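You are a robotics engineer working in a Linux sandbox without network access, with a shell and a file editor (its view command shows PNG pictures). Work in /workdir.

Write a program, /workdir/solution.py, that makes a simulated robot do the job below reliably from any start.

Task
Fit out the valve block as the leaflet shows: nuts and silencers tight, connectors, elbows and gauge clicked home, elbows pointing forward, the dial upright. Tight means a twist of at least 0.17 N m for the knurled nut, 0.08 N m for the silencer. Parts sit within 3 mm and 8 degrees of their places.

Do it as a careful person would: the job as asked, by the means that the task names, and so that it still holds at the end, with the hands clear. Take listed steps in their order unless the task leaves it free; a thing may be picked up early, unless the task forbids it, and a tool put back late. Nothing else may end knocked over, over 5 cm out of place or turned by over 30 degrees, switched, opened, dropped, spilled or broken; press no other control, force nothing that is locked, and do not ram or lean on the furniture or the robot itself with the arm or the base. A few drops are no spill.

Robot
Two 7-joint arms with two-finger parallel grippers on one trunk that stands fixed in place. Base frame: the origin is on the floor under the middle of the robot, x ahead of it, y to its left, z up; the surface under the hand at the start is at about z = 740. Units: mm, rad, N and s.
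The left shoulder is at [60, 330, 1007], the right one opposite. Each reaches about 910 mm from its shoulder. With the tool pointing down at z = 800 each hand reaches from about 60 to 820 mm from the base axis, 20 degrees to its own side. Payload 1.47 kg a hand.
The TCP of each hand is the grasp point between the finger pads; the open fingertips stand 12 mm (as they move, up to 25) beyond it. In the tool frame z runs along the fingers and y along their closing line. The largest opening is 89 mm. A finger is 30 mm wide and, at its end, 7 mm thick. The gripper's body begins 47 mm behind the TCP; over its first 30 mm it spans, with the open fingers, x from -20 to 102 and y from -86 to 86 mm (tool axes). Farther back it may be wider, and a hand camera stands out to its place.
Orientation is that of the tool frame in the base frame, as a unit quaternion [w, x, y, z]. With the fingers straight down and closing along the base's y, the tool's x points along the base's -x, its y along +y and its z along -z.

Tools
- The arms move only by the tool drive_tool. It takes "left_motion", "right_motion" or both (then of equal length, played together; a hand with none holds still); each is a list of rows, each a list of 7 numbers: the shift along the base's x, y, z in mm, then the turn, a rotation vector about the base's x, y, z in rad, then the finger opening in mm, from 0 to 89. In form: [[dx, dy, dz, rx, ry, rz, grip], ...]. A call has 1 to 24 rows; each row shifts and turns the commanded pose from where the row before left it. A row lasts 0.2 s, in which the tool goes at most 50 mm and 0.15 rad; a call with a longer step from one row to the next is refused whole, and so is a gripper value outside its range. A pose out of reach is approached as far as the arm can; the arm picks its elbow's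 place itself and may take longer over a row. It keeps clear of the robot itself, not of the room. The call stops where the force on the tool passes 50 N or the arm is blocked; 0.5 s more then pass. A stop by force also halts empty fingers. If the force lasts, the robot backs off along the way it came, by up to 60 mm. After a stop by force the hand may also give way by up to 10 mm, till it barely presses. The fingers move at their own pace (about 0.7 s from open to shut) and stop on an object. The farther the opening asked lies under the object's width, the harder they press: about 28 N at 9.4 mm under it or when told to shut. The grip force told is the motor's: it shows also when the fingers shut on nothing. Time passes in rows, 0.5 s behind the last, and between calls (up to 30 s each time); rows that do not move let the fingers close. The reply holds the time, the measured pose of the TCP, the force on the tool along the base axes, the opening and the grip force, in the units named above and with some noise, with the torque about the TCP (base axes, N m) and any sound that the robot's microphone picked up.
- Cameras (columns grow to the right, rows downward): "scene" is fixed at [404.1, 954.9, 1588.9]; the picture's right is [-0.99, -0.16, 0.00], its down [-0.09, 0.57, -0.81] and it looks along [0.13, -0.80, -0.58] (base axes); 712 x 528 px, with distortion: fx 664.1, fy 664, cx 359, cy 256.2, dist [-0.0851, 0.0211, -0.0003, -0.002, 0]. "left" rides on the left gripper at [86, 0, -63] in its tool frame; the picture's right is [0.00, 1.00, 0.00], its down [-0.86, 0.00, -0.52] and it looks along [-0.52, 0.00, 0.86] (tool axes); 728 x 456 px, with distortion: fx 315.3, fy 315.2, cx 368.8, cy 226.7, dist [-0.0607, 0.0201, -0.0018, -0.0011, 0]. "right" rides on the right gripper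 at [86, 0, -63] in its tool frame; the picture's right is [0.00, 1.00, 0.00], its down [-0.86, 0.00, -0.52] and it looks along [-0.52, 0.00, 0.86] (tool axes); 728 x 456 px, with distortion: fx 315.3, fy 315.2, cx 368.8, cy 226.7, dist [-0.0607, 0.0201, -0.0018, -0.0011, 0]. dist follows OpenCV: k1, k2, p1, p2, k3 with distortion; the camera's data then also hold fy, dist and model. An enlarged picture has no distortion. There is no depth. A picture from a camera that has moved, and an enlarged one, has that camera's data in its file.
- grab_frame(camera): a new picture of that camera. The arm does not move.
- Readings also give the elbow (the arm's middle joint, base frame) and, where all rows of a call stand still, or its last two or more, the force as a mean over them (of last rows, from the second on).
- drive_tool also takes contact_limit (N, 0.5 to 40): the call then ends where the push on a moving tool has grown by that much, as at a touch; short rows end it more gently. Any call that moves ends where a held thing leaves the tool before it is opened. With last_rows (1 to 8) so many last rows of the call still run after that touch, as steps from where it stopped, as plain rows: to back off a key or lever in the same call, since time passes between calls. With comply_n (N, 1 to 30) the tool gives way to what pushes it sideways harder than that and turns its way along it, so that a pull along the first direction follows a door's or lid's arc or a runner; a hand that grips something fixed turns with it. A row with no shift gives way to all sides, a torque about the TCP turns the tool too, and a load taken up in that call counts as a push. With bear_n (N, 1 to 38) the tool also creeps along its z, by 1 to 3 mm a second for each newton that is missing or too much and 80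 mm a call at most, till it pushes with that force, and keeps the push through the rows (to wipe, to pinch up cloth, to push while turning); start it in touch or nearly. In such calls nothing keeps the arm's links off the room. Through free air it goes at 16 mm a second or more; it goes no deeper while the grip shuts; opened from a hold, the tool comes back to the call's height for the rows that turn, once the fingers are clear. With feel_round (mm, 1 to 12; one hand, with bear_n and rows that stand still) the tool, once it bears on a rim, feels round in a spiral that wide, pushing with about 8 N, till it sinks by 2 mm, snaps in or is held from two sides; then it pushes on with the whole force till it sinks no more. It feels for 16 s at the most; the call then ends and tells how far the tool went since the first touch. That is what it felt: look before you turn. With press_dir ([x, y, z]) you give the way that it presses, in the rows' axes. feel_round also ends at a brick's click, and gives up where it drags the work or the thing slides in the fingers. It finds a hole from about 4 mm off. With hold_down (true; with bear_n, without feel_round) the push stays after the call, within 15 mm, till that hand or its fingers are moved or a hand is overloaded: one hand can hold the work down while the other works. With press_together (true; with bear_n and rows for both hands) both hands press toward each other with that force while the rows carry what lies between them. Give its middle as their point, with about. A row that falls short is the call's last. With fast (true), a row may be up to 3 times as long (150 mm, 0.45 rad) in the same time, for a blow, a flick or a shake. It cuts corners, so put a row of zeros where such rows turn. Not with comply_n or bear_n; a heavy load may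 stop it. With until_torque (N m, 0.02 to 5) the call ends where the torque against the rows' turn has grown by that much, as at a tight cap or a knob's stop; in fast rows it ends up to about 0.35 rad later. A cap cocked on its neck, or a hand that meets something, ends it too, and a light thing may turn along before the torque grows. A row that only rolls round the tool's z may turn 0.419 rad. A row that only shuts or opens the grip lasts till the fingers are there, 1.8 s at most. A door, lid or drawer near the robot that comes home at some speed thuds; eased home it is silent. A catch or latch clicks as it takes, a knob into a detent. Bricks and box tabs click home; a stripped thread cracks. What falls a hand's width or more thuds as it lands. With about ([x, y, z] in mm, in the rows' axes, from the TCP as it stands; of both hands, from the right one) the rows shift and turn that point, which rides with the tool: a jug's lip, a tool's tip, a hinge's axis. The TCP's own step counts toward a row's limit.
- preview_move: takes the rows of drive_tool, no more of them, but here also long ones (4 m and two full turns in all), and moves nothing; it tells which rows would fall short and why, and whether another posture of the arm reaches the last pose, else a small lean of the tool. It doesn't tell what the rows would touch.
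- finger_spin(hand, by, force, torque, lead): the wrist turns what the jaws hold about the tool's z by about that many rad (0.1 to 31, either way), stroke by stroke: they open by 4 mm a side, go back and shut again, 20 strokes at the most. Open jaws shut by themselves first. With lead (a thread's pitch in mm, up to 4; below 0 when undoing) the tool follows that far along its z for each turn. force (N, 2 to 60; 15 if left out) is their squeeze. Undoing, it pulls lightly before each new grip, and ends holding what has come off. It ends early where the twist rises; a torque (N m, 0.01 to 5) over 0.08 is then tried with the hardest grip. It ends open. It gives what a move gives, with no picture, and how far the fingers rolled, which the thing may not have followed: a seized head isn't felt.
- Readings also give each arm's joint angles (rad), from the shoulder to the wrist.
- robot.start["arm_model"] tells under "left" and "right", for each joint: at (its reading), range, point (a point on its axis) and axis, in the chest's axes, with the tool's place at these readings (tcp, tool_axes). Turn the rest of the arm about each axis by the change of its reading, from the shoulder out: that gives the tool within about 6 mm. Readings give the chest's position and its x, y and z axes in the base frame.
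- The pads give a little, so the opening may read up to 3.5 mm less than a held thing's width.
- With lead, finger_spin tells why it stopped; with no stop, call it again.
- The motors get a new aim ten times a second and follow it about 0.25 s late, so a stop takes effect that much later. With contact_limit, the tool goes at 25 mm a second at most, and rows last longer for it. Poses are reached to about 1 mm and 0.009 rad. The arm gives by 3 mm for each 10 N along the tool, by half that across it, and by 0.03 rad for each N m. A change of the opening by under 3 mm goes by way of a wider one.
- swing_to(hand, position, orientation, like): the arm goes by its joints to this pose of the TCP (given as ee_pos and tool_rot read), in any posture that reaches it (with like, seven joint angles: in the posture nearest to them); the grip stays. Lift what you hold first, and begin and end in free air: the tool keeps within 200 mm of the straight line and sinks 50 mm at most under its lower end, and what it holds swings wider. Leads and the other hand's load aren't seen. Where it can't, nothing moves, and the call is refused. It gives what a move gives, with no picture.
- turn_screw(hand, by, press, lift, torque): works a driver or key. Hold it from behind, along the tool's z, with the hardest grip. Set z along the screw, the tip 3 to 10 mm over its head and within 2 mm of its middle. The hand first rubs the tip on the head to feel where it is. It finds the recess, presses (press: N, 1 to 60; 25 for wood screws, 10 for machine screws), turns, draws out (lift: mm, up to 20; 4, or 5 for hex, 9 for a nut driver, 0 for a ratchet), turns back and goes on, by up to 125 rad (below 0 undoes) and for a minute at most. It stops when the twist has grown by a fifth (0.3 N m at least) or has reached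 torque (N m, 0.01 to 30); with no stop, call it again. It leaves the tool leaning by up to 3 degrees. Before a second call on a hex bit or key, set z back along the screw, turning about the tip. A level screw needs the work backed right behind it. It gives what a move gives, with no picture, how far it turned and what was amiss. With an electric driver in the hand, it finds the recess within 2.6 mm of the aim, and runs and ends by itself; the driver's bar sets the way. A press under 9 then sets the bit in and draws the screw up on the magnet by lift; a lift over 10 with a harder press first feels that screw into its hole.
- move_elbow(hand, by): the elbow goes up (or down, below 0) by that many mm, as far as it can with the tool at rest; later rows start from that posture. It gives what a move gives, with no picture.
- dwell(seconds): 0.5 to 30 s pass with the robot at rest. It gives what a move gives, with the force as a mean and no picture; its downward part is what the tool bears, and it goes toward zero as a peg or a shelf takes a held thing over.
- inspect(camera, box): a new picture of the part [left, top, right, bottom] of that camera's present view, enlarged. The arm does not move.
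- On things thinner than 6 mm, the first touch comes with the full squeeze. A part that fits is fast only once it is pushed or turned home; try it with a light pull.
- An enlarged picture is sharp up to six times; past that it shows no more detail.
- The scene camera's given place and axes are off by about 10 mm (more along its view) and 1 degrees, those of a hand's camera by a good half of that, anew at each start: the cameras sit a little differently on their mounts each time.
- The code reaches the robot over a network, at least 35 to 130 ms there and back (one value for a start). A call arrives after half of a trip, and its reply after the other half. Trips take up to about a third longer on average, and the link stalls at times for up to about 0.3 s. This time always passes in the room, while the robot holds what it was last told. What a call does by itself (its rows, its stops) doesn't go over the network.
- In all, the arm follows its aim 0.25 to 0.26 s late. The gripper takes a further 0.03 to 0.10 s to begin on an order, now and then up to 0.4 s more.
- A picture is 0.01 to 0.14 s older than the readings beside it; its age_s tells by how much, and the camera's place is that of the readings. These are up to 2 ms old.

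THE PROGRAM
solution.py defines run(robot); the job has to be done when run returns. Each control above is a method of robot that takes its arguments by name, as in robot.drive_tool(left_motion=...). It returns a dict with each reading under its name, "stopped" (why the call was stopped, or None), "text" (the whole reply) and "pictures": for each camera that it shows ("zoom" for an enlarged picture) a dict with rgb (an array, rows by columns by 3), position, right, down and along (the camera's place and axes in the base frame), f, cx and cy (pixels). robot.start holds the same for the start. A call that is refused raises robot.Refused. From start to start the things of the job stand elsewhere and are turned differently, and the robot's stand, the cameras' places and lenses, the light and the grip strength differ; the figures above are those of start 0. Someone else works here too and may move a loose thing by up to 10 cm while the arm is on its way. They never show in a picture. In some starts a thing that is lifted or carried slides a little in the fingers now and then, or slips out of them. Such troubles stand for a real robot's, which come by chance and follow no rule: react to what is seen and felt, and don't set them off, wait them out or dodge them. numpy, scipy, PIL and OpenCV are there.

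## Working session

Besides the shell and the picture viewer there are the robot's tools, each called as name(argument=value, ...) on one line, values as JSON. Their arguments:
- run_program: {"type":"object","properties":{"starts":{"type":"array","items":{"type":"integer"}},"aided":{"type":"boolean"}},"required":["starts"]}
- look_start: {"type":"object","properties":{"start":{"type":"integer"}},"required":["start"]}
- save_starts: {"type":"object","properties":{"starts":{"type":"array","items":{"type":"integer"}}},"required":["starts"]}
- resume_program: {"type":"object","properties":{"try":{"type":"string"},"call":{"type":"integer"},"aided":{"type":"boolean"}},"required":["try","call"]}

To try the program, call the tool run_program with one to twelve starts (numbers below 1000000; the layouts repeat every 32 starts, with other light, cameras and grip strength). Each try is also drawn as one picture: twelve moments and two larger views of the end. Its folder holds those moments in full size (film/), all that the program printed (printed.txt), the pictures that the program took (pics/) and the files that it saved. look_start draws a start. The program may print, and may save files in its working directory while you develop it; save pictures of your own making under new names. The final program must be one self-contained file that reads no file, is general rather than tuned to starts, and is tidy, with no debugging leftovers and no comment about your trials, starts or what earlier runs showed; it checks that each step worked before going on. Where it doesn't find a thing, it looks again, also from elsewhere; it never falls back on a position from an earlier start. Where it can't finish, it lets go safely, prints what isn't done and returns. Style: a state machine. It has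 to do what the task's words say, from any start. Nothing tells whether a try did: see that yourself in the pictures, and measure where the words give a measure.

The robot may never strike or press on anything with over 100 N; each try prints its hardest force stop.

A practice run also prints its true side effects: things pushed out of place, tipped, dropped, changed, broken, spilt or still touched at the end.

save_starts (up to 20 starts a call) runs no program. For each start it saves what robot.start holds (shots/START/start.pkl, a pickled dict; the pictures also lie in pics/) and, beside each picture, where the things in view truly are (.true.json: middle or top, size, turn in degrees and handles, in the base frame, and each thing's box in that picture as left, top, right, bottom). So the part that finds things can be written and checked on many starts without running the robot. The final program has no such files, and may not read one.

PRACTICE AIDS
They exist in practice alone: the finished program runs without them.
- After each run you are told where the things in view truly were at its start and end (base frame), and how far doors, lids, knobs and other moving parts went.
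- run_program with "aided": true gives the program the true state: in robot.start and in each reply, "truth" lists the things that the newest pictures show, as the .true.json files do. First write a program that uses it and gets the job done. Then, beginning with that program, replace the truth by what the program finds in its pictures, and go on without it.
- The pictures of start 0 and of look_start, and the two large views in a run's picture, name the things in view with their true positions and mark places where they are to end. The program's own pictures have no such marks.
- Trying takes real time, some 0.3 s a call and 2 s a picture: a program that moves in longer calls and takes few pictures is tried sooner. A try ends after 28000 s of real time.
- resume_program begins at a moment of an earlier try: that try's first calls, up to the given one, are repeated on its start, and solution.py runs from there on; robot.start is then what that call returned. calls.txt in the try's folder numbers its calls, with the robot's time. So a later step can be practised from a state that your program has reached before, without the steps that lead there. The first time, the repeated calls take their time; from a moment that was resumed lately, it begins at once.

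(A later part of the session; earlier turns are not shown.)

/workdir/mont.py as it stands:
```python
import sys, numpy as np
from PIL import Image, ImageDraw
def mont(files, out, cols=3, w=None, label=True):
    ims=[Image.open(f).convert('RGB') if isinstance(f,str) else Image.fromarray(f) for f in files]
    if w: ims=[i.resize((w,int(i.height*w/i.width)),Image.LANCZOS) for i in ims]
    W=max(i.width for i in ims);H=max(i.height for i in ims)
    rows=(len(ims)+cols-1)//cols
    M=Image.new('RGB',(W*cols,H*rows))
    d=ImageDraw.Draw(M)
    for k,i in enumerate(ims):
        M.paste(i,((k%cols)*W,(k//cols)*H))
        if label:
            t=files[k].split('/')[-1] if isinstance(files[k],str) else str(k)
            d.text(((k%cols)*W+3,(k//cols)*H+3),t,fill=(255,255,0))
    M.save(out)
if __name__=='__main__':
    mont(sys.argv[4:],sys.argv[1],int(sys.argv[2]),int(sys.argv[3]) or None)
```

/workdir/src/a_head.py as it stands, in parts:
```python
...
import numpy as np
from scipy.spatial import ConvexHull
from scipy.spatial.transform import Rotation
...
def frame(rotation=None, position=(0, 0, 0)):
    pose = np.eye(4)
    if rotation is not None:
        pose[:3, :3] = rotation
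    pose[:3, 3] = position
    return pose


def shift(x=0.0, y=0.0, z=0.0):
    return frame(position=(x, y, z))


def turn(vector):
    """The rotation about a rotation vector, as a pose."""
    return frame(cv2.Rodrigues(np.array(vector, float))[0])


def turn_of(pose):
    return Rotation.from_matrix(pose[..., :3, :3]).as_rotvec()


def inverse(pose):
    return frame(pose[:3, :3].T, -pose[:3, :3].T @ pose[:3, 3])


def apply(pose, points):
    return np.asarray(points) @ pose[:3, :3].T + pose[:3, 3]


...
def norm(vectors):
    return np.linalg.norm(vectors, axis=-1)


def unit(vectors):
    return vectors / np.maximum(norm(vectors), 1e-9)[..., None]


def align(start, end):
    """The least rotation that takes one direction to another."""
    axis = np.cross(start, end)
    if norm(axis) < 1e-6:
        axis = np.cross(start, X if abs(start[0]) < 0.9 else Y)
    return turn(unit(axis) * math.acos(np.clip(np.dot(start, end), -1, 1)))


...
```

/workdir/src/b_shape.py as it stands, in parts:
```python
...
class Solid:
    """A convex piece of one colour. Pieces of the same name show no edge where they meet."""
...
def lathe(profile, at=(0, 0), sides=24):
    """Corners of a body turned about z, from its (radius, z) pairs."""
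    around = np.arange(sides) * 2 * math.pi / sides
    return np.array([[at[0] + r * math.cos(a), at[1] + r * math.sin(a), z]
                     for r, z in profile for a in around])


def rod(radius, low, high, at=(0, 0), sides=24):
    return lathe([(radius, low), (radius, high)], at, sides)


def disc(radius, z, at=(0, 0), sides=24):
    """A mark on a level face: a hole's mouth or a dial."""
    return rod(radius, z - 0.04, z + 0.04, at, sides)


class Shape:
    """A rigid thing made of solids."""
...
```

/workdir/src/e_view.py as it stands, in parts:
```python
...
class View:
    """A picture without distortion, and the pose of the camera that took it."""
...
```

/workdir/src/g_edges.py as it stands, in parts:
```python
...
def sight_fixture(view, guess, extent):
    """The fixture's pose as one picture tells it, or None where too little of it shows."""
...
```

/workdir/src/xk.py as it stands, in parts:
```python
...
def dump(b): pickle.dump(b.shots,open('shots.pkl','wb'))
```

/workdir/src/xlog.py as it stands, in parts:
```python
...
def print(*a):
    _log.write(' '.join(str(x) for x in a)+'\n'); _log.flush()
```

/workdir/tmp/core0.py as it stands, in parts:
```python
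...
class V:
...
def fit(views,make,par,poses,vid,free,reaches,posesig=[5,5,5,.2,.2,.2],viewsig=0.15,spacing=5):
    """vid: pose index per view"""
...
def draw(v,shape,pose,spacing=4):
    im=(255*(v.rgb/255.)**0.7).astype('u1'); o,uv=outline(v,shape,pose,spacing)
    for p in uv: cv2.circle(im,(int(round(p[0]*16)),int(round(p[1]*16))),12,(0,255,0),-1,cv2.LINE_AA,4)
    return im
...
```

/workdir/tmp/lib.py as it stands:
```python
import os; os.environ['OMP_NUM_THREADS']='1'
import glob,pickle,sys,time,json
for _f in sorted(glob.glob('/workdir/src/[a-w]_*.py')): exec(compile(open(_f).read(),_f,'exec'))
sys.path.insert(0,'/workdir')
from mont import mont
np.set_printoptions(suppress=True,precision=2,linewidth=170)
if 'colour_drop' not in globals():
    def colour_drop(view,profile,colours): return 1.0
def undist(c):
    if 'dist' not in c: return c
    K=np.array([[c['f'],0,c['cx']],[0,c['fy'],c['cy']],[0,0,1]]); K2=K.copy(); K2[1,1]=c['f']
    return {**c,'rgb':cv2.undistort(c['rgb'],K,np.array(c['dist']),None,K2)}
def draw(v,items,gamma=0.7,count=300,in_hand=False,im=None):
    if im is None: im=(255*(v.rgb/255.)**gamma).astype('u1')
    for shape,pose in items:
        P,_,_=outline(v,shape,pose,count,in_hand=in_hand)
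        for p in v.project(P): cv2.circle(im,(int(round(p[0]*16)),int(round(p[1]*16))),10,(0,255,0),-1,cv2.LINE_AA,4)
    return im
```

View /workdir/start0/pics/000_scene.png

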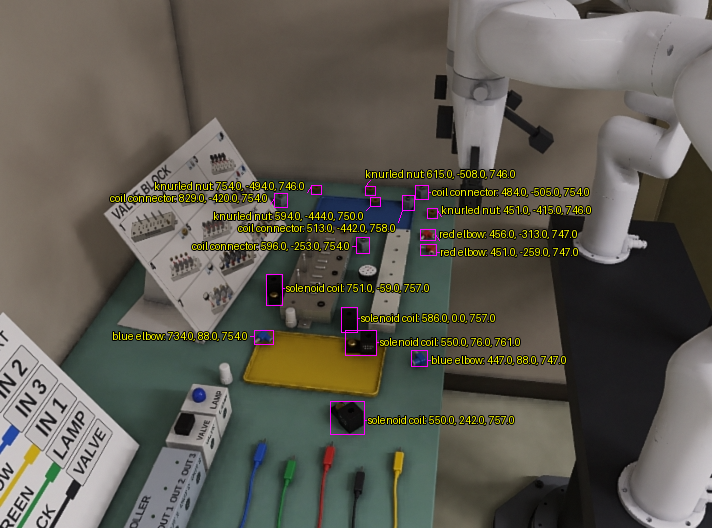

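```bash
cd /workdir; cat solution.py | tail -60; cat tmp/core0.py tmp/fp.py; ls runs/007_start0 runs/007_start1; cat shots/0/pics/000_scene.true.json | head -c 2500
```

```text
    ch=b.chain[h]; q0=np.array(b.last[h+'_joint angles'])
    rng=np.random.default_rng(0)
    seeds=np.vstack([q0,np.array([0,0,0,1.5,0,1.5,0])+rng.normal(size=(60,7))*[.6,.3,.5,.3,.6,.3,2]])
    q,e=ch.ik(np.array(p,float),R,seeds)
    Rl,t=ch.links(q); el=Rl[:,3]@ch.point[3]+t[:,3]
    cost=e*1000+np.abs(q-q0).sum(1)*0.2+np.abs(q[:,2])+np.abs(q[:,4])*0.3+np.maximum(0,-380-el[:,1])/20
    k=np.argmin(cost); t0=time.time()
    try:
        r=b.take(b.r.swing_to(hand=h,position=[float(v) for v in p],orientation=[float(v) for v in R2q(R)],like=[float(v) for v in q[k]]))
    except b.r.Refused as ex:
        print('refused',ex, e[k], q[k].round(2)); return False
    print('swing',h,np.round(p,1),'->',b.pos(h),'rerr',np.round(Rot.from_matrix(R@b.R(h).T).as_rotvec(),3),'q',q[k].round(2),r[h+'_joint angles'],'stop',r['stopped'],'t',r['t'],'real %.1f'%(time.time()-t0), r['text'].split('\n')[0], 'fkerr',(ch.fk(np.array([r[h+'_joint angles']]))[0][0]-b.pos(h)).round(1))
    return True
def look_pose(target,eye,down):
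    al=np.array(target,float)-eye; al/=np.linalg.norm(al); d=np.array(down,float); d-=al*(d@al); d/=np.linalg.norm(d)
    C=np.stack([np.cross(d,al),d,al],1)
    Ct=np.array([[0,1,0],[-0.856,0,-0.517],[-0.517,0,0.856]]).T
    R=Rot.from_matrix(C@Ct.T).as_matrix()
    return np.array(eye)-R@CAMP,R
def setup(robot):
    b=B(robot); b.chain={h:Chain(robot.start['arm_model'][h],robot.start['chest position']) for h in ('left','right')}; b.shots=[]
    return b
def shot(b,h,box=None,tag=None):
    p=b.grab(h) if box is None else b.zoom(h,box)
    b.shots.append(dict(pic=p,cam=h,tag=tag,box=box,read={k:v for k,v in b.last.items() if k not in('pictures',)}))
    return p
def dump(b): pickle.dump(b.shots,open('shots.pkl','wb'))
def view(b,h,tg,dist,yaw,pitch,half,tag):
    R=rz(yaw)@ry(0.543-pitch)@DOWN
    along=R@np.array([-0.517,0,0.856])
    p=np.array(tg)-along*dist-R@CAMP
    if swing(b,h,p,R):
        b.move(h,still=1)
        shot(b,h,[368-half,227-half*.626,368+half,227+half*.626],tag)
        return True
def run(robot):
    b=setup(robot)
    first=robot.start['right_ee_pos'][1]>-300
    swing(b,'left',[350,400,1100],rz(-0.8)@DOWN)
    h='right'
    if first:
        blk=[670,-150,770]
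        for yaw,pitch,tg in ((0,.543,blk),(0,.85,blk),(-.7,.543,blk),(-1.57,.543,blk),(-1.57,.2,blk),(0,.25,[540,-150,760]),(0,.543,[540,-150,760]),(-1.57,.543,[540,-150,760]),(-3.14,.543,[540,-150,760]),(-3.14,.543,[620,-150,760])):
            if view(b,h,tg,270,yaw,pitch,230,'block'):
                shot(b,h,None,'full')
        for yaw,pitch in ((0,.543),(0,.9),(-1.2,.9)):
            for y in (-240,-150,-60):
                view(b,h,[680,y,785],220,yaw,pitch,100,'blockz')
        for tag,tg in (('elbow',[451,-259,747]),('nut',[451,-415,746]),('conn',[596,-253,754]),('coil',[586,0,757]),('gauge',[575,-125,760])):
            for yaw,pitch,d in ((-1.57,.1,190),(-1.57,.9,220),(-0.4,.8,220),(-2.8,.7,220)):
                view(b,h,tg,d,yaw,pitch,60,tag)
    else:
        for tag,tg in (('sil',[365,-345,755]),('gauge',[285,-113,755]),('coil',[317,65,757]),('elbow',[298,-303,747]),('sil2',[295,-365,760])):
            for yaw,pitch,d in ((-1.57,.1,200),(-1.57,1.15,300),(-2.4,1.15,300),(-3.14,.7,220)):
                view(b,h,tg,d,yaw,pitch,60,tag)
        for yaw,pitch in ((0,.543),(-1.57,.543),(-3.14,.543)):
            view(b,h,[460,-125,760],270,yaw,pitch,230,'block')
        for k,(y,x) in enumerate(((-50,720),(-200,720))):
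            view(b,h,[x+40,y,850],330,0,1.0,200,'leaflet')
    dump(b)
exec(open('/workdir/src/a_head.py').read()); exec(open('/workdir/src/b_shape.py').read())
import pickle
np.set_printoptions(suppress=True,precision=2,linewidth=160)
class V:
    def __init__(s,c,mount):
        s.rgb=c['rgb']; s.f=c['f']; s.c=np.array([c['cx'],c['cy']])
        s.told=frame(Rotation.from_matrix(np.stack([c['right'],c['down'],c['along']],1)).as_matrix(),c['position'])
        s.pose=s.told@mount; s.img=cv2.GaussianBlur(s.rgb.astype('f4'),(0,0),0.8)
    def project(s,P):
        d=apply(inverse(s.pose),P); return d[:,:2]/d[:,2:]*s.f+s.c
def outline(v,shape,pose,spacing):
    eye=apply(inverse(pose),v.pose[:3,3]); out=[]
    for k,s in enumerate(shape.solids):
        uv=v.project(apply(pose,s.corners))
        a=cv2.convexHull(uv.astype('f4'),returnPoints=False)[:,0]; b=np.roll(a,-1)
        L=norm(uv[b]-uv[a]); cum=np.r_[0,np.cumsum(L)]
        at=np.arange(spacing/2,cum[-1],max(spacing,cum[-1]/3000)); seg=np.searchsorted(cum,at)-1; lam=(at-cum[seg])/L[seg]
        t=unit(uv[b]-uv[a])[seg]
        out.append(np.c_[np.full(len(at),k),a[seg],b[seg],lam,t[:,1],-t[:,0]])
    o=np.vstack(out); P=pts(shape,o); uv=v.project(apply(pose,P))
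    o=o[(uv>6).all(1)&(uv<np.array(v.rgb.shape[1::-1])-7).all(1)]; P=pts(shape,o)
    if len(o)==0: return o,uv[:0]
    n=o[:,4:6]; uv=v.project(apply(pose,P))
    n3=np.c_[n,np.zeros(len(n))]@(pose[:3,:3].T@v.pose[:3,:3]).T
    i,_=shape.cast(eye,P-0.15*n3); j,_=shape.cast(eye,P+0.4*n3)
    k=o[:,0].astype(int)
    ok=(i==k)&(shape.labels[j]!=shape.labels[k])&(uv>6).all(1)&(uv<np.array(v.rgb.shape[1::-1])-7).all(1)
    ok&=np.array([s.colour!='skip' for s in shape.solids])[k]
    return o[ok],uv[ok]
def pts(shape,o):
    off=np.cumsum([0]+[len(s.corners) for s in shape.solids])[o[:,0].astype(int)]
    return shape.corners[off+o[:,1].astype(int)]*(1-o[:,3:4])+shape.corners[off+o[:,2].astype(int)]*o[:,3:4]
def search(v,uv,n,reach):
    s=np.arange(-reach*2-2,reach*2+2.01,0.5); t=n[:,::-1]*[1,-1]
    prof=0
    for k in (-1.5,0,1.5):
        q=(uv[:,None]+k*t[:,None]+s[None,:,None]*n[:,None]).astype('f4')
        prof=prof+cv2.remap(v.img,q,None,cv2.INTER_LINEAR,borderMode=cv2.BORDER_REPLICATE)/3
    g=norm(prof[:,2:]-prof[:,:-2]); s=s[1:-1]
    pk=np.zeros_like(g,bool); pk[:,1:-1]=(g[:,1:-1]>=g[:,:-2])&(g[:,1:-1]>g[:,2:])
    sc=np.where(pk,np.minimum(g,25)*np.exp(-s**2/2/reach**2),0); k=sc.argmax(1).clip(1,len(s)-2); r=np.arange(len(k))
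    a,b,c=g[r,k-1],g[r,k],g[r,k+1]
    return s[k]+0.25*(a-c)/np.minimum(a-2*b+c,-1e-6),np.minimum(1,b/8)*(sc.max(1)>0)
def fit(views,make,par,poses,vid,free,reaches,posesig=[5,5,5,.2,.2,.2],viewsig=0.15,spacing=5):
    """vid: pose index per view"""
    par=dict(par); poses=[p.copy() for p in poses]; base=[v.pose.copy() for v in views]; dv=np.zeros((len(views),6))
    for reach,freeit in reaches:
        fr=free if freeit else []
        sh=make(par); shs=[make({**par,k:par[k]+0.02}) for k in fr]
        N=len(fr)+6*len(poses)+6*len(views); H=np.zeros((N,N)); g=np.zeros(N); st=[]
        for vi,v in enumerate(views):
            pose=poses[vid[vi]]; o,uv=outline(v,sh,pose,spacing)
            if len(o)==0: continue
            n=o[:,4:6]; P=apply(pose,pts(sh,o)); pc=apply(inverse(v.pose),P); px=v.f/np.median(pc[:,2])
            d,w=search(v,uv,n,max(1.,reach*px))
            Gc=np.c_[n,-(n*pc[:,:2]).sum(1)/pc[:,2]]*v.f/pc[:,2:]; G=Gc@v.pose[:3,:3].T
            J=np.zeros((len(o),N))
            for k,s2 in enumerate(shs): J[:,k]=((apply(pose,pts(s2,o))-P)*G).sum(1)/0.02
            a=len(fr)+6*vid[vi]; J[:,a:a+3]=G; J[:,a+3:a+6]=np.cross(P-pose[:3,3],G)
            a=len(fr)+6*len(poses)+6*vi; J[:,a:a+3]=-Gc; J[:,a+3:a+6]=-np.cross(pc,Gc)
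            w=w/(1+(d/max(0.7,reach*px*0.7))**2)**2/4
            H+=J.T@(J*w[:,None]); g+=J.T@(w*d); st.append(np.median(abs(d))/px)
        pr=np.r_[np.full(len(fr),1/1.**2),np.tile(1/np.array(posesig)**2,len(poses)),np.tile(1/np.array([viewsig]*3+[viewsig/300]*3)**2,len(views))]
        g[N-dv.size:]-=pr[N-dv.size:]*dv.ravel()
        x=np.linalg.solve(H+np.diag(pr),g); sd=np.sqrt(np.diag(np.linalg.inv(H+np.diag(pr))))
        for k,n in enumerate(fr): par[n]+=x[k]
        for k in range(len(poses)): poses[k]=nudge(poses[k],x[len(fr)+6*k:][:6],poses[k][:3,3].copy())
        dv+=x[N-dv.size:].reshape(-1,6)
        for vi,v in enumerate(views): v.pose=base[vi]@shift(*dv[vi,:3])@turn(dv[vi,3:])
    print({k:(round(float(par[k]),2),round(float(sd[i]),2)) for i,k in enumerate(fr)}); print('med',np.array(st))
    for p in poses: print('pose',p[:3,3],np.degrees(turn_of(p)))
    return par,poses
def draw(v,shape,pose,spacing=4):
    im=(255*(v.rgb/255.)**0.7).astype('u1'); o,uv=outline(v,shape,pose,spacing)
    for p in uv: cv2.circle(im,(int(round(p[0]*16)),int(round(p[1]*16))),12,(0,255,0),-1,cv2.LINE_AA,4)
    return im
import sys; sys.path.insert(0,'/workdir')
from mont import mont
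exec(open('tmp/core0.py').read())
M=shift(.66,4.7,6.92)@turn(np.array([-2.2,3.7,-4.9])/1000)
S=pickle.load(open('runs/007_start0/shots.pkl','rb'))
ims=[]
def run(tag,make,par,pose,free=None,skip=(),start=2.5):
    vs=[V(s['pic'],M) for k,s in enumerate([s for s in S if s['tag']==tag]) if k not in skip]
    print('---',tag)
    par,poses=fit(vs,make,par,[pose],[0]*len(vs),free or list(par),[(start,0),(start,0),(1.5,0),(1,0),(1,1),(0.7,1),(0.5,1),(0.4,1),(0.3,1),(0.2,1),(0.2,1)],viewsig=0.3,spacing=5,posesig=[5,5,.5,.01,.01,.2])
    ims.extend(draw(v,make(par),poses[0]) for v in vs)
def coil(p):
    return Shape([Solid(box((-15,15),(-15,15),(0,34)),'black'),Solid(box((p['fx'],-14),(-p['fw'],p['fw']),(0,p['fh'])),'black'),
     Solid(lathe([(p['pr'],p['fh']),(p['pr'],p['ph']-p['pc']),(p['pr']-p['pd'],p['ph'])],(p['px'],0)),'brass'),Solid(disc(p['hr'],34),'hole')])
run('coil',coil,dict(fx=-42,fw=12,fh=12,pr=7,ph=20,pc=1.5,pd=1.5,px=-29,hr=5.5),shift(586,0,741)@turn([0,0,np.radians(100)])@shift(13.5,0,0))
def conn(p):
    w=p['w']
    return Shape([Solid(box((-w,w),(-w,w),(0,p['h']),0.6),'grey'),Solid(lathe([(p['gr'],p['h']),(p['gr'],28),(p['gr']-.5,p['gh'])]),'steel'),Solid(disc(p['br'],p['gh']+p['bh']),'black')])
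run('conn',conn,dict(w=11,h=22,gr=6,gh=28.6,br=4.6,bh=0.1),shift(596,-253,741)@turn([0,0,np.radians(47)]))
def nut(p):
    return Shape([Solid(rod(p['r'],0,12.9),'side'),Solid(rod(p['r'],12.9,13),'brass'),Solid(disc(p['hr'],13),'hole')])
run('nut',nut,dict(r=12.,hr=4.2),shift(451,-415,741),skip=(0,))
def elbow(p):
    O=shift(0,0,p['oz'])@turn([0,-np.pi/2,0])
    return Shape([Solid(box((-p['w'],p['w']),(-p['w'],p['w']),(0,p['h']),p['b']),'red'),Solid(lathe([(p['sr'],1),(p['sr'],-p['sl']+1.2),(p['sr']-.9,-p['sl'])]),'pale'),
      Solid(apply(O,lathe([(p['or'],5),(p['or'],p['ol']-.6),(p['or']-.6,p['ol'])])),'red'),Solid(apply(O,lathe([(p['cr'],5),(p['cr'],p['cl']-.4),(p['cr']-.4,p['cl'])])),'pale'),Solid(apply(O,disc(p['br'],p['cl']+p['bh'])),'black')])
R=np.stack([-Y,-np.cross(-Y,-X),-X],1); print(np.linalg.det(R))
run('elbow',elbow,{'w':7,'h':22,'b':2,'sr':3,'sl':13,'oz':14,'or':6,'ol':17.5,'cr':5.5,'cl':20,'br':3,'bh':.1},shift(451,-259,748)@turn([0,0,np.radians(-3)])@frame(R)@shift(6.5,0,-4.5))
def gauge(p):
    return Shape([Solid(lathe([(p['r']-1,-p['h']),(p['r'],1-p['h']),(p['r'],-1),(p['r']-1,0)],sides=32),'black'),Solid(disc(p['dr'],p['dh'],sides=32),'white'),Solid(rod(1.5,0,p['dh']+.5),'hub')])
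run('gauge',gauge,dict(r=20,h=16,dr=18.3,dh=0.1),shift(568,-126,776),start=5)
mont(ims,'tmp/m.png',4,480)
runs/007_start0:
calls.txt
film
film.png
log.txt
pics
printed.txt
shots.pkl
solution.py

runs/007_start1:
calls.txt
film
film.png
log.txt
pics
printed.txt
shots.pkl
solution.py
{"time_s": 0.0, "things": [{"name": "solenoid coil", "centre": [550.0, 242.0, 757.0], "size": [30.0, 57.0, 34.0], "yaw": 46.0, "tilt": 0, "foot_top_z": [740.0, 774.0], "box": [330, 401, 364, 434]}, {"name": "solenoid coil", "centre": [751.0, -59.0, 757.0], "size": [30.0, 57.0, 34.0], "yaw": -166.0, "tilt": 0, "foot_top_z": [740.0, 774.0], "box": [266, 274, 282, 305]}, {"name": "solenoid coil", "centre": [550.0, 76.0, 761.0], "size": [30.0, 57.0, 34.0], "yaw": 97.0, "tilt": 0, "foot_top_z": [744.0, 778.0], "box": [345, 330, 376, 355]}, {"name": "solenoid coil", "centre": [586.0, 0.0, 757.0], "size": [30.0, 57.0, 34.0], "yaw": 10.0, "tilt": 0, "foot_top_z": [740.0, 774.0], "box": [341, 307, 357, 332]}, {"name": "knurled nut", "centre": [594.0, -444.0, 750.0], "size": [25.0, 24.0, 13.0], "yaw": -141.0, "tilt": 0, "foot_top_z": [744.0, 757.0], "box": [370, 197, 380, 206]}, {"name": "coil connector", "centre": [596.0, -253.0, 754.0], "size": [22.0, 22.0, 29.0], "yaw": 47.0, "tilt": 0, "foot_top_z": [740.0, 769.0], "box": [356, 237, 369, 253]}, {"name": "blue elbow", "centre": [447.0, 88.0, 747.0], "size": [14.0, 27.0, 35.0], "yaw": -148.0, "tilt": 90, "foot_top_z": [740.0, 754.0], "box": [411, 350, 427, 366]}, {"name": "knurled nut", "centre": [451.0, -415.0, 746.0], "size": [25.0, 24.0, 13.0], "yaw": 151.0, "tilt": 0, "foot_top_z": [740.0, 753.0], "box": [427, 208, 437, 218]}, {"name": "coil connector", "centre": [513.0, -442.0, 758.0], "size": [22.0, 22.0, 29.0], "yaw": -109.0, "tilt": 0, "foot_top_z":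 [744.0, 773.0], "box": [402, 195, 414, 210]}, {"name": "red elbow", "centre": [456.0, -313.0, 747.0], "size": [14.0, 27.0, 35.0], "yaw": -25.0, "tilt": 90, "foot_top_z": [740.0, 754.0], "box": [420, 229, 435, 240]}, {"name": "knurled nut", "centre": [754.0, -494.0, 746.0], "size": [25.0, 24.0, 13.0], "yaw": -137.0, "tilt": 0, "foot_top_z": [740.0, 753.0], "box": [311, 185, 321, 194]}, {"name": "coil connector", "centre": [829.0, -420.0, 754.0], "size": [22.0, 22.0, 29.0], "yaw": 65.0, "tilt": 0, "foot_top_z": [740.0, 769.0], "box": [274, 193, 287, 207]}, {"name": "blue elbow", "centre": [734.0, 88.0, 754.0], "size": [14.0, 27.0, 35.0], "yaw": 0.0, "tilt": 97, "foot_top_z": [742.0, 767.0], "box": [254, 330, 273, 344]}, {"name": "knurled nut", "centre": [615.0, -508.0, 746.0], "size": [25.0, 24.0, 13.0], "yaw": -115.0, "tilt": 0, "foot_top_z": [740.0, 753.0], "box": [365, 186, 375, 195]}, {"name": "coil connector", "centre": [484.0, -505.0, 754.0], "size": [22.0,
```

```bash
cd /workdir; cat > tmp/a.py <<'E'
exec(open('tmp/lib.py').read())
S=pickle.load(open('runs/007_start1/shots.pkl','rb'))
print([(i,s['tag']) for i,s in enumerate(S)])
g=lambda im:(255*(im/255.)**0.8).astype('u1')
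mont([g(s['pic']['rgb']) for s in S if s['tag'] in('sil','sil2','gauge')],'tmp/m.png',4,480)
mont([g(s['pic']['rgb']) for s in S if s['tag'] in('leaflet',)],'tmp/m2.png',2,900)
E
python3 tmp/a.py
```

```text
[(0, 'sil'), (1, 'sil'), (2, 'sil'), (3, 'sil'), (4, 'gauge'), (5, 'gauge'), (6, 'gauge'), (7, 'gauge'), (8, 'coil'), (9, 'coil'), (10, 'elbow'), (11, 'elbow'), (12, 'elbow'), (13, 'elbow'), (14, 'sil2'), (15, 'sil2'), (16, 'sil2'), (17, 'sil2'), (18, 'block'), (19, 'block'), (20, 'block'), (21, 'leaflet'), (22, 'leaflet')]
```

View /workdir/tmp/m.png

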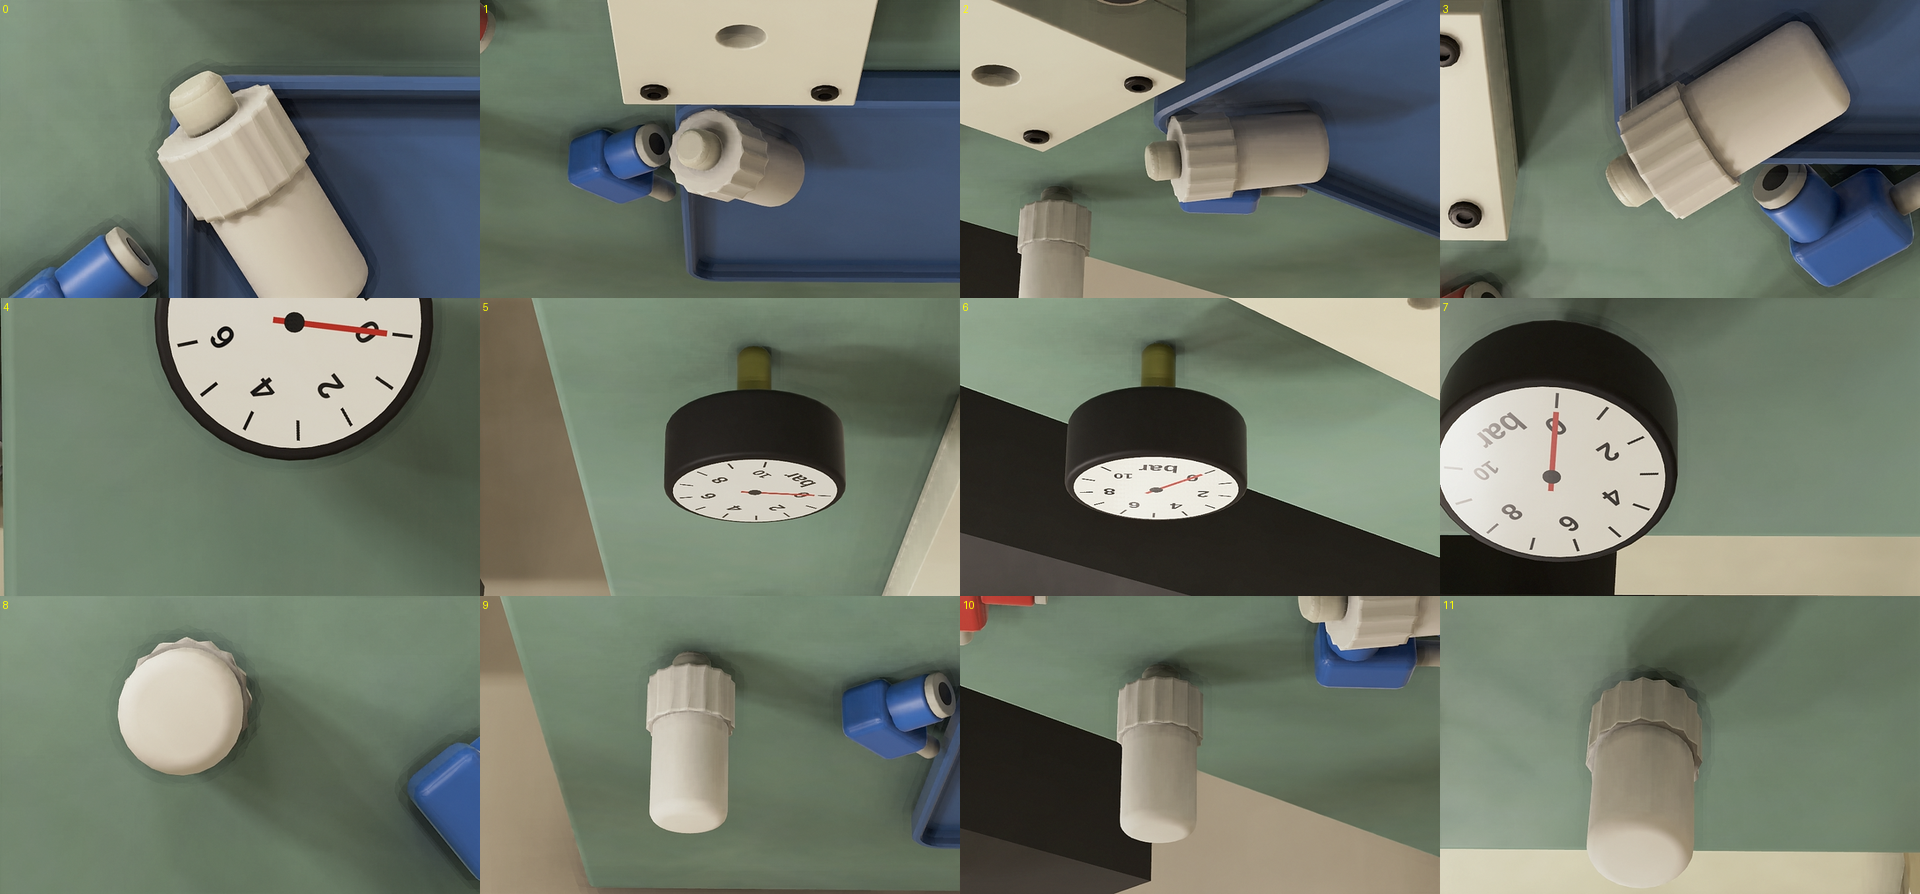

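View /workdir/tmp/m2.png

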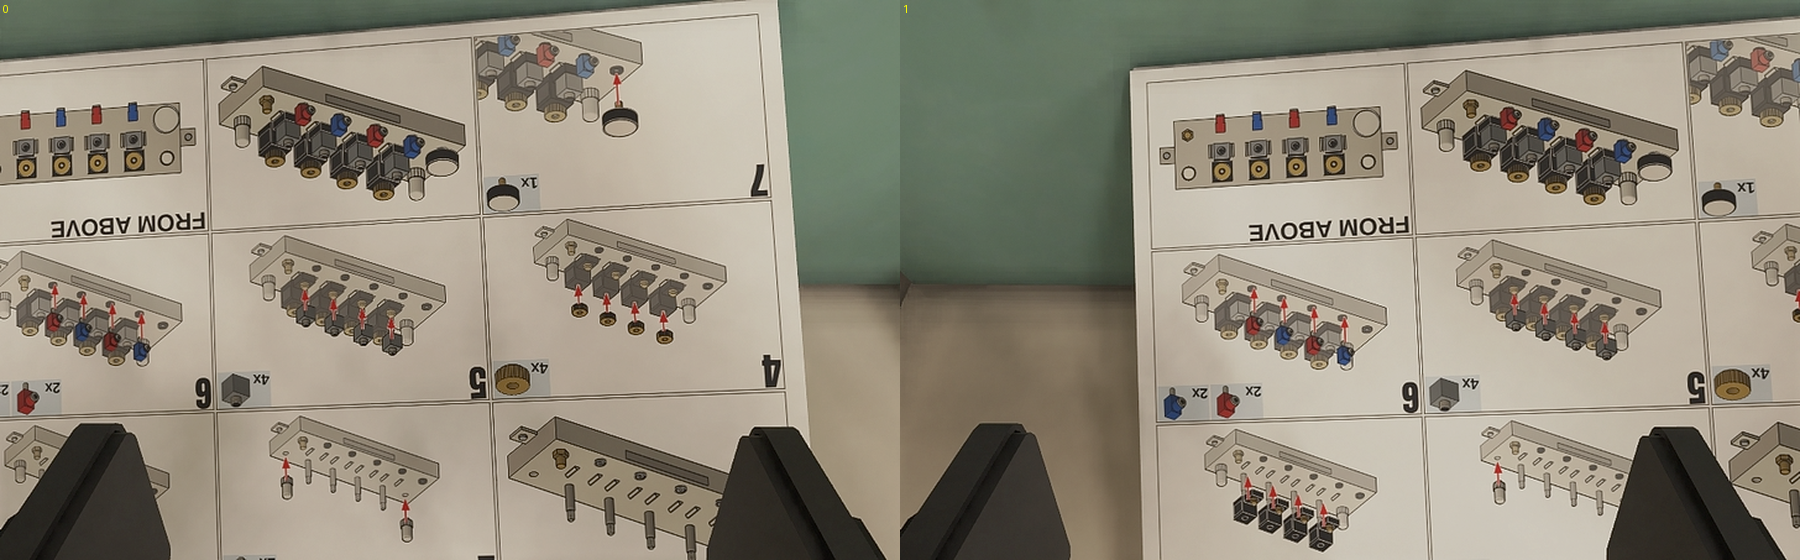

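```bash
cd /workdir; cat > src/h_calib.py <<'E'
# ------------------------------------------------------------------------------- calibration

def calibrate(sightings, guess):
    """The fixture's pose and the cameras' mounts that agree best with all sightings of the fixture.

    A sighting is (hand, the camera's told pose, the fixture as that camera saw it, information).
    """
    hands = ("left", "right")
    slack = np.diag([0.25, 0.25, 0.25, 0.0012, 0.0012, 0.0012]) ** 2
    roots = [np.linalg.cholesky(np.linalg.inv(np.linalg.inv(information + 1e-6 * np.eye(6)) + slack)).T
             for *_, information in sightings]

    def unpack(values):
        poses = [shift(*values[k:k + 3]) @ turn(values[k + 3:k + 6]) for k in (0, 6, 12)]
        return guess @ poses[0], dict(zip(hands, poses[1:]))

    def misfit(values):
        fixture, mounts = unpack(values)
        errors = [values[6:] / np.tile([5, 5, 5, 0.008, 0.008, 0.008], 2), fixture[2, :2] / 0.004,
                  [(fixture[2, 3] - BENCH_Z - BLOCK_HEIGHT) / 2.0]]
        for (hand, told, seen, _), root in zip(sightings, roots):
            found = told @ mounts[hand] @ seen
            errors.append(root @ np.concatenate([apply(found, FIXTURE.centre) - apply(fixture, FIXTURE.centre),
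                                                 turn_of(found @ inverse(fixture))]))
        return np.concatenate(errors)

    result = least_squares(misfit, np.zeros(18), x_scale=np.tile([1, 1, 1, 0.003, 0.003, 0.003], 3), loss="soft_l1",
                           f_scale=2.0)
    return unpack(result.x)


E
sed -i 's/^from scipy.spatial import ConvexHull/from scipy.optimize import least_squares\nfrom scipy.spatial import ConvexHull/' src/a_head.py
cat > tmp/a.py <<'E'
exec(open('tmp/lib.py').read())
for run,st in (('007_start0',0),('007_start1',1)):
    S=pickle.load(open(f'runs/{run}/shots.pkl','rb'))
    guess=shift(670,-150,770) if st==0 else shift(490,-125,770)
    sg=[]
    for s in S:
        if s['tag']!='block': continue
        v=View(s['pic'],'right',np.eye(4),89)
        f=sight_fixture(v,guess,100)
        if f is None: print('none'); continue
        print(f.pose[:3,3],np.degrees(turn_of(f.pose)),f.support)
        sg.append(('right',v.told,inverse(v.pose)@f.pose,f.information)); g=f.pose
    t=time.time(); F,M=calibrate(sg,g); print(time.time()-t)
    print(F[:3,3],np.degrees(turn_of(F)),M['right'][:3,3],turn_of(M['right'])*1000)
    for h,told,seen,_ in sg:
        f=told@M[h]@seen; print('  ',f[:3,3]-F[:3,3],turn_of(f@inverse(F))*1000)
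    pickle.dump((F,M),open(f'tmp/cal{st}.pkl','wb'))
E
python3 tmp/a.py
```

```text
none
none
[ 661.77 -136.    774.38] [-0.11  0.07 -0.44] 0.95122474
[ 667.86 -131.6   774.64] [-0.02 -0.02 -0.44] 0.9196735
[ 667.64 -133.6   776.93] [-0.03  0.12 -0.37] 0.8776972
[ 662.37 -142.56  776.46] [-0.27 -0.11 -0.39] 0.8
[ 660.87 -142.57  773.95] [-0.11 -0.01 -0.41] 0.99674535
[ 667.39 -137.55  770.58] [ 0.28  0.4  -0.52] 0.56039715
[ 677.55 -139.25  774.37] [-0.07 -0.12 -0.4 ] 0.9881154
[ 677.51 -138.81  774.43] [-0.07 -0.1  -0.4 ] 0.92424476
0.5866608619689941
[ 669.11 -140.04  770.33] [-0.08 -0.06  0.04] [0.28 4.69 7.63] [-1.24  5.26 -6.53]
   [-0.06 -0.02  0.13] [-0.42  0.6  -0.12]
   [0.28 0.18 0.39] [-0.19 -0.39 -0.19]
   [ 0.11 -0.    0.11] [-0.25 -0.83  0.28]
   [-0.05  0.08  0.18] [ 0.25 -2.13  0.12]
   [-0.09  0.13 -0.16] [ 0.64 -0.32  0.35]
   [-0.15 -4.68 -3.53] [ 5.18  6.99 -1.48]
   [ 0.11  0.25 -0.03] [-0.88  0.14  0.66]
   [0.07 0.03 0.12] [-0.85  0.55  0.54]
[ 518.35 -142.53  770.37] [ 0.16 -0.25 -0.24] 0.9724576
[ 517.48 -139.06  770.47] [-0.08 -0.25 -0.26] 0.911651
[ 520.55 -138.42  769.98] [-0.06  0.03 -0.25] 0.9714947
0.2039637565612793
[ 519.49 -140.34  769.95] [ 0.04 -0.11 -0.2 ] [2.31 1.46 0.82] [ 2.31 -1.08 -1.8 ]
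   [ 0.04 -0.09  0.04] [ 0.13 -0.11  0.21]
   [0.03 0.17 0.12] [ 0.12 -0.47 -0.07]
   [-0.1  -0.05 -0.13] [ 0.01  0.17 -0.02]
```

```bash
cd /workdir; cat > tmp/fp2.py <<'E'
exec(open('tmp/core0.py').read())
F,M=pickle.load(open('tmp/cal1.pkl','rb')); M=M['right']
S=pickle.load(open('runs/007_start1/shots.pkl','rb'))
ims=[]
def tri(tag,px):
    vs=[V(s['pic'],M) for s in S if s['tag']==tag]; A=0;b=0
    for k,p in px.items():
        v=vs[k]; d=unit(v.pose[:3,:3]@np.r_[(np.array(p)*728/480-v.c)/v.f,1]); P=np.eye(3)-np.outer(d,d); A=A+P; b=b+P@v.pose[:3,3]
    return np.linalg.solve(A,b)
def run(tag,make,par,pose,free=None,skip=(),start=2.5,ps=[5,5,2,.01,.01,.2]):
    vs=[V(s['pic'],M) for k,s in enumerate([s for s in S if s['tag']==tag]) if k not in skip]
    print('---',tag)
    par,poses=fit(vs,make,par,[pose],[0]*len(vs),free or list(par),[(start,0),(start,0),(1.5,0),(1,0),(1,1),(1,1),(1,1),(0.7,1),(0.5,1),(0.4,1),(0.3,1),(0.2,1),(0.2,1)],viewsig=0.3,spacing=5,posesig=ps)
    ims.extend(draw(v,make(par),poses[0]) for v in vs)
def sil(p):
    return Shape([Solid(lathe([(p['sr'],1),(p['sr'],-p['sl']+1.2),(p['sr']-1,-p['sl'])]),'pale'),Solid(rod(p['cr'],0,p['ch']),'collar'),
      Solid(lathe([(p['r'],5),(p['r'],p['h']-p['b']),(p['r']-.3*p['b'],p['h']-.3*p['b']),(p['r']-p['b'],p['h'])]),'white')])
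par=dict(sr=4.5,sl=7,cr=10,ch=12,r=9,h=35,b=2)
a=tri('sil',{0:(195,88),1:(215,155),2:(188,160),3:(175,190)}); b=tri('sil',{3:(380,70),2:(362,150)}); print(a,b,norm(a-b))
run('sil',sil,par,frame(align(Z,unit(b-a))[:3,:3],a+7*unit(b-a)),ps=[5,5,5,.2,.2,.2])
a=tri('sil2',{0:(180,115),1:(208,218),2:(197,228),3:(200,262)}); print(a)
run('sil2',sil,par,shift(a[0],a[1],a[2]-35))
def gauge(p):
    return Shape([Solid(lathe([(p['r']-1,-p['h']),(p['r'],1-p['h']),(p['r'],-1),(p['r']-1,0)],sides=32),'black'),Solid(disc(p['dr'],p['dh'],sides=32),'white'),Solid(rod(1.5,0,p['dh']+.5),'hub'),
       Solid(lathe([(p['sr'],-10),(p['sr'],-p['sl']+1.2),(p['sr']-1,-p['sl'])]),'brass')])
a=tri('gauge',{0:(294,24),1:(275,194),2:(196,192),3:(112,179)}); print(a)
run('gauge',gauge,dict(r=20,h=15,dr=18.1,dh=0.6,sr=4,sl=35),shift(*a-Z))
mont(ims,'tmp/m.png',4,480)
E
sed -i 's/^exec(open(.tmp\/core0.py.).read())/&\nimport sys; sys.path.insert(0,"\/workdir"); from mont import mont/' tmp/fp2.py; python3 tmp/fp2.py
```

```text
[ 359.86 -335.68  761.68] [ 381.68 -370.36  754.95] 41.52071777109629
--- sil
{'sr': (4.64, 0.04), 'sl': (7.1, 0.05), 'cr': (10.44, 0.03), 'ch': (11.75, 0.06), 'r': (9.0, 0.02), 'h': (35.83, 0.09), 'b': (2.61, 0.15)}
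med [0.03 0.09 0.04 0.02]
pose [ 362.57 -341.7   759.22] [85.43 54.22 -1.44]
[ 287.73 -360.06  781.  ]
--- sil2
{'sr': (4.8, 0.18), 'sl': (6.93, 0.21), 'cr': (10.34, 0.04), 'ch': (11.1, 0.26), 'r': (8.99, 0.02), 'h': (35.73, 0.19), 'b': (2.71, 0.32)}
med [0.04 0.05 0.05 0.05]
pose [ 288.   -360.35  747.19] [-0.17  0.17  0.44]
[293.89 -94.84 775.17]
--- gauge
{'r': (19.97, 0.03), 'h': (14.99, 0.16), 'dr': (18.01, 0.03), 'dh': (0.77, 0.14), 'sr': (3.91, 0.05), 'sl': (34.3, 0.18)}
med [0.03 0.03 0.03 0.04]
pose [293.85 -94.78 774.44] [ 0.01 -0.13  0.2 ]
```

View /workdir/tmp/m.png

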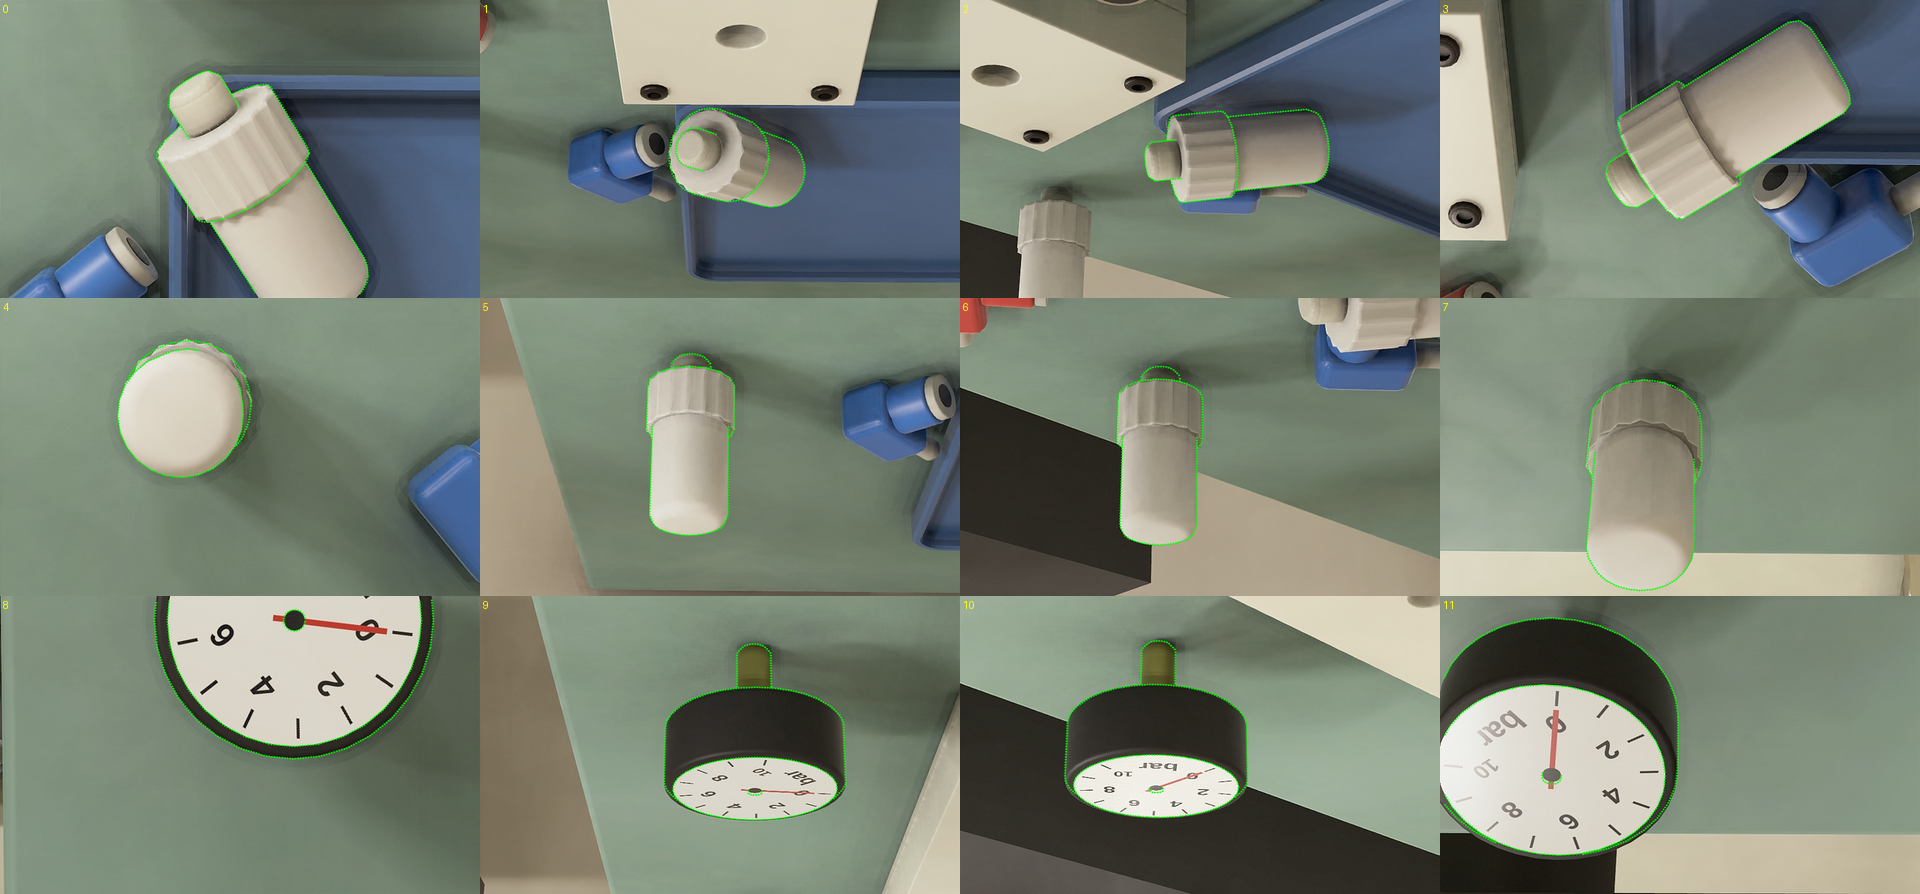

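```bash
cd /workdir; cat > src/c_parts.py <<'E'
# --------------------------------------------------------------------------------- the parts
# A part's frame lies where it meets its seat, with z up and its front towards -x.

def elbow_shape(colour):
    outlet = shift(z=14.6) @ turn(-math.pi / 2 * Y)
    return Shape([Solid(box((-7, 7), (-7, 7), (0, 22), 2.4), colour),
                  Solid(lathe([(3, 1), (3, -11.5), (2.1, -12.7)], sides=12), "pale", "stem"),
                  Solid(apply(outlet, lathe([(6.25, 5), (6.25, 16.4), (5.7, 17)], sides=16)), colour),
                  Solid(apply(outlet, rod(5.6, 16, 19.6, sides=16)), "pale", "collet"),
                  Solid(apply(outlet, disc(3, 19.7, sides=12)), "black")])


SILENCER = Shape([Solid(lathe([(4.65, 1), (4.65, -5.8), (3.65, -7)], sides=16), "white", "stub"),
                  Solid(rod(10.4, 0, 11.8), "white", "collar"),
                  Solid(lathe([(9, 5), (9, 33.2), (8.2, 35), (6.4, 35.8)]), "white")])
COIL = Shape([Solid(box((-15, 15), (-15, 15), (0, 34)), "black"),
              Solid(box((-42, -14), (-12, 12), (0, 12)), "black"),
              Solid(lathe([(7.4, 11), (7.4, 17.4), (6, 18.8)], (-30, 0), 16), "brass")])
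NUT = Shape([Solid(rod(12.25, 2.5, 12.9), "brass", "knurl"),
             Solid(rod(12.25, 12.9, 13), "brass"),
             Solid(rod(8, 0, 3, sides=12), "brass", "knurl"),
             Solid(disc(4.35, 13, sides=16), "any", "hole")])
CONNECTOR = Shape([Solid(box((-11, 11), (-11, 11), (0, 22), 0.6), "grey"),
                   Solid(lathe([(6, 21), (6, 28), (5.5, 28.6)], sides=16), "grey", "gland"),
                   Solid(disc(4.5, 28.7, sides=16), "black")])
GAUGE = Shape([Solid(lathe([(19, 0), (20, 1), (20, 14), (19, 15)], sides=32), "black"),
               Solid(rod(18, 15, 15.7, sides=32), "white"),
               Solid(lathe([(3.9, 1), (3.9, -18), (2.9, -19.3)], sides=12), "brass"),
               Solid(rod(1.5, 15, 16.2, sides=10), "black", "hub"),
               Solid(apply(turn(0.75 * math.pi * Z), box((-3, 13.5), (-0.45, 0.45), (15.8, 16))), "red")])


E
python3 - <<'E'
import json
for c in ('scene','right','left'):
    for t in json.load(open(f'/workdir/shots/1/pics/000_{c}.true.json'))['things']: print(c,t['name'],t['centre'],t['yaw'],t['tilt'],t['foot_top_z'])
    break
E
```

```text
scene solenoid coil [317.0, 65.0, 757.0] 149.0 0 [740.0, 774.0]
scene solenoid coil [469.0, 280.0, 757.0] 180.0 0 [740.0, 774.0]
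scene solenoid coil [447.0, -39.0, 757.0] -13.0 0 [740.0, 774.0]
scene solenoid coil [406.0, 155.0, 761.0] -98.0 0 [744.0, 778.0]
scene knurled nut [456.0, -141.0, 746.0] -123.0 0 [740.0, 753.0]
scene coil connector [530.0, -381.0, 758.0] 164.0 0 [744.0, 773.0]
scene blue elbow [346.0, -380.0, 747.0] -141.0 90 [740.0, 754.0]
scene knurled nut [570.0, -446.0, 750.0] 78.0 0 [744.0, 757.0]
scene coil connector [660.0, -509.0, 754.0] -26.0 0 [740.0, 769.0]
scene red elbow [298.0, -303.0, 747.0] 126.0 90 [740.0, 754.0]
scene knurled nut [650.0, -77.0, 746.0] -177.0 0 [740.0, 753.0]
scene coil connector [426.0, -272.0, 754.0] 4.0 0 [740.0, 769.0]
scene blue elbow [619.0, -22.0, 747.0] -49.0 90 [740.0, 754.0]
scene knurled nut [440.0, -213.0, 746.0] 171.0 0 [740.0, 753.0]
scene coil connector [639.0, -347.0, 754.0] -16.0 0 [740.0, 769.0]
scene red elbow [522.0, -297.0, 765.0] 161.0 6 [746.0, 784.0]
```

look_start(start=1)

```text
t: 0.0
left_ee_pos: [389.5, 40.6, 1052.3]
left_tool_rot: [0.0, -0.001, 1.0, 0.0]
left_contact_force: [0.1, 0.7, -1.5]
left_ft_torque: [0.03, 0.0, -0.01]
left_width: 89.0
left_finger_force: 0.0
left_joint angles: [0.578, -0.14, 0.133, 1.948, 0.019, 1.333, -2.436]
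left_elbow: [64.0, 319.4, 1305.6]
right_ee_pos: [448.3, -468.0, 1042.5]
right_tool_rot: [0.001, -0.001, 1.0, 0.0]
right_contact_force: [0.9, -0.1, 0.5]
right_ft_torque: [-0.01, 0.03, 0.01]
right_width: 88.7
right_finger_force: 0.1
right_joint angles: [-1.21, -0.326, 0.75, 2.058, 0.227, 1.332, 2.601]
right_elbow: [72.1, -262.8, 1297.3]
chest position: [0.2, -0.3, 1006.8]
chest axes: [[1.0, 0.0004, 0.0], [-0.0004, 1.0, 0.0], [0.0, 0.0, 1.0]]
pictures: runs/008_start1/pics/000_scene.png, runs/008_start1/pics/000_right.png, runs/008_start1/pics/000_left.png
```

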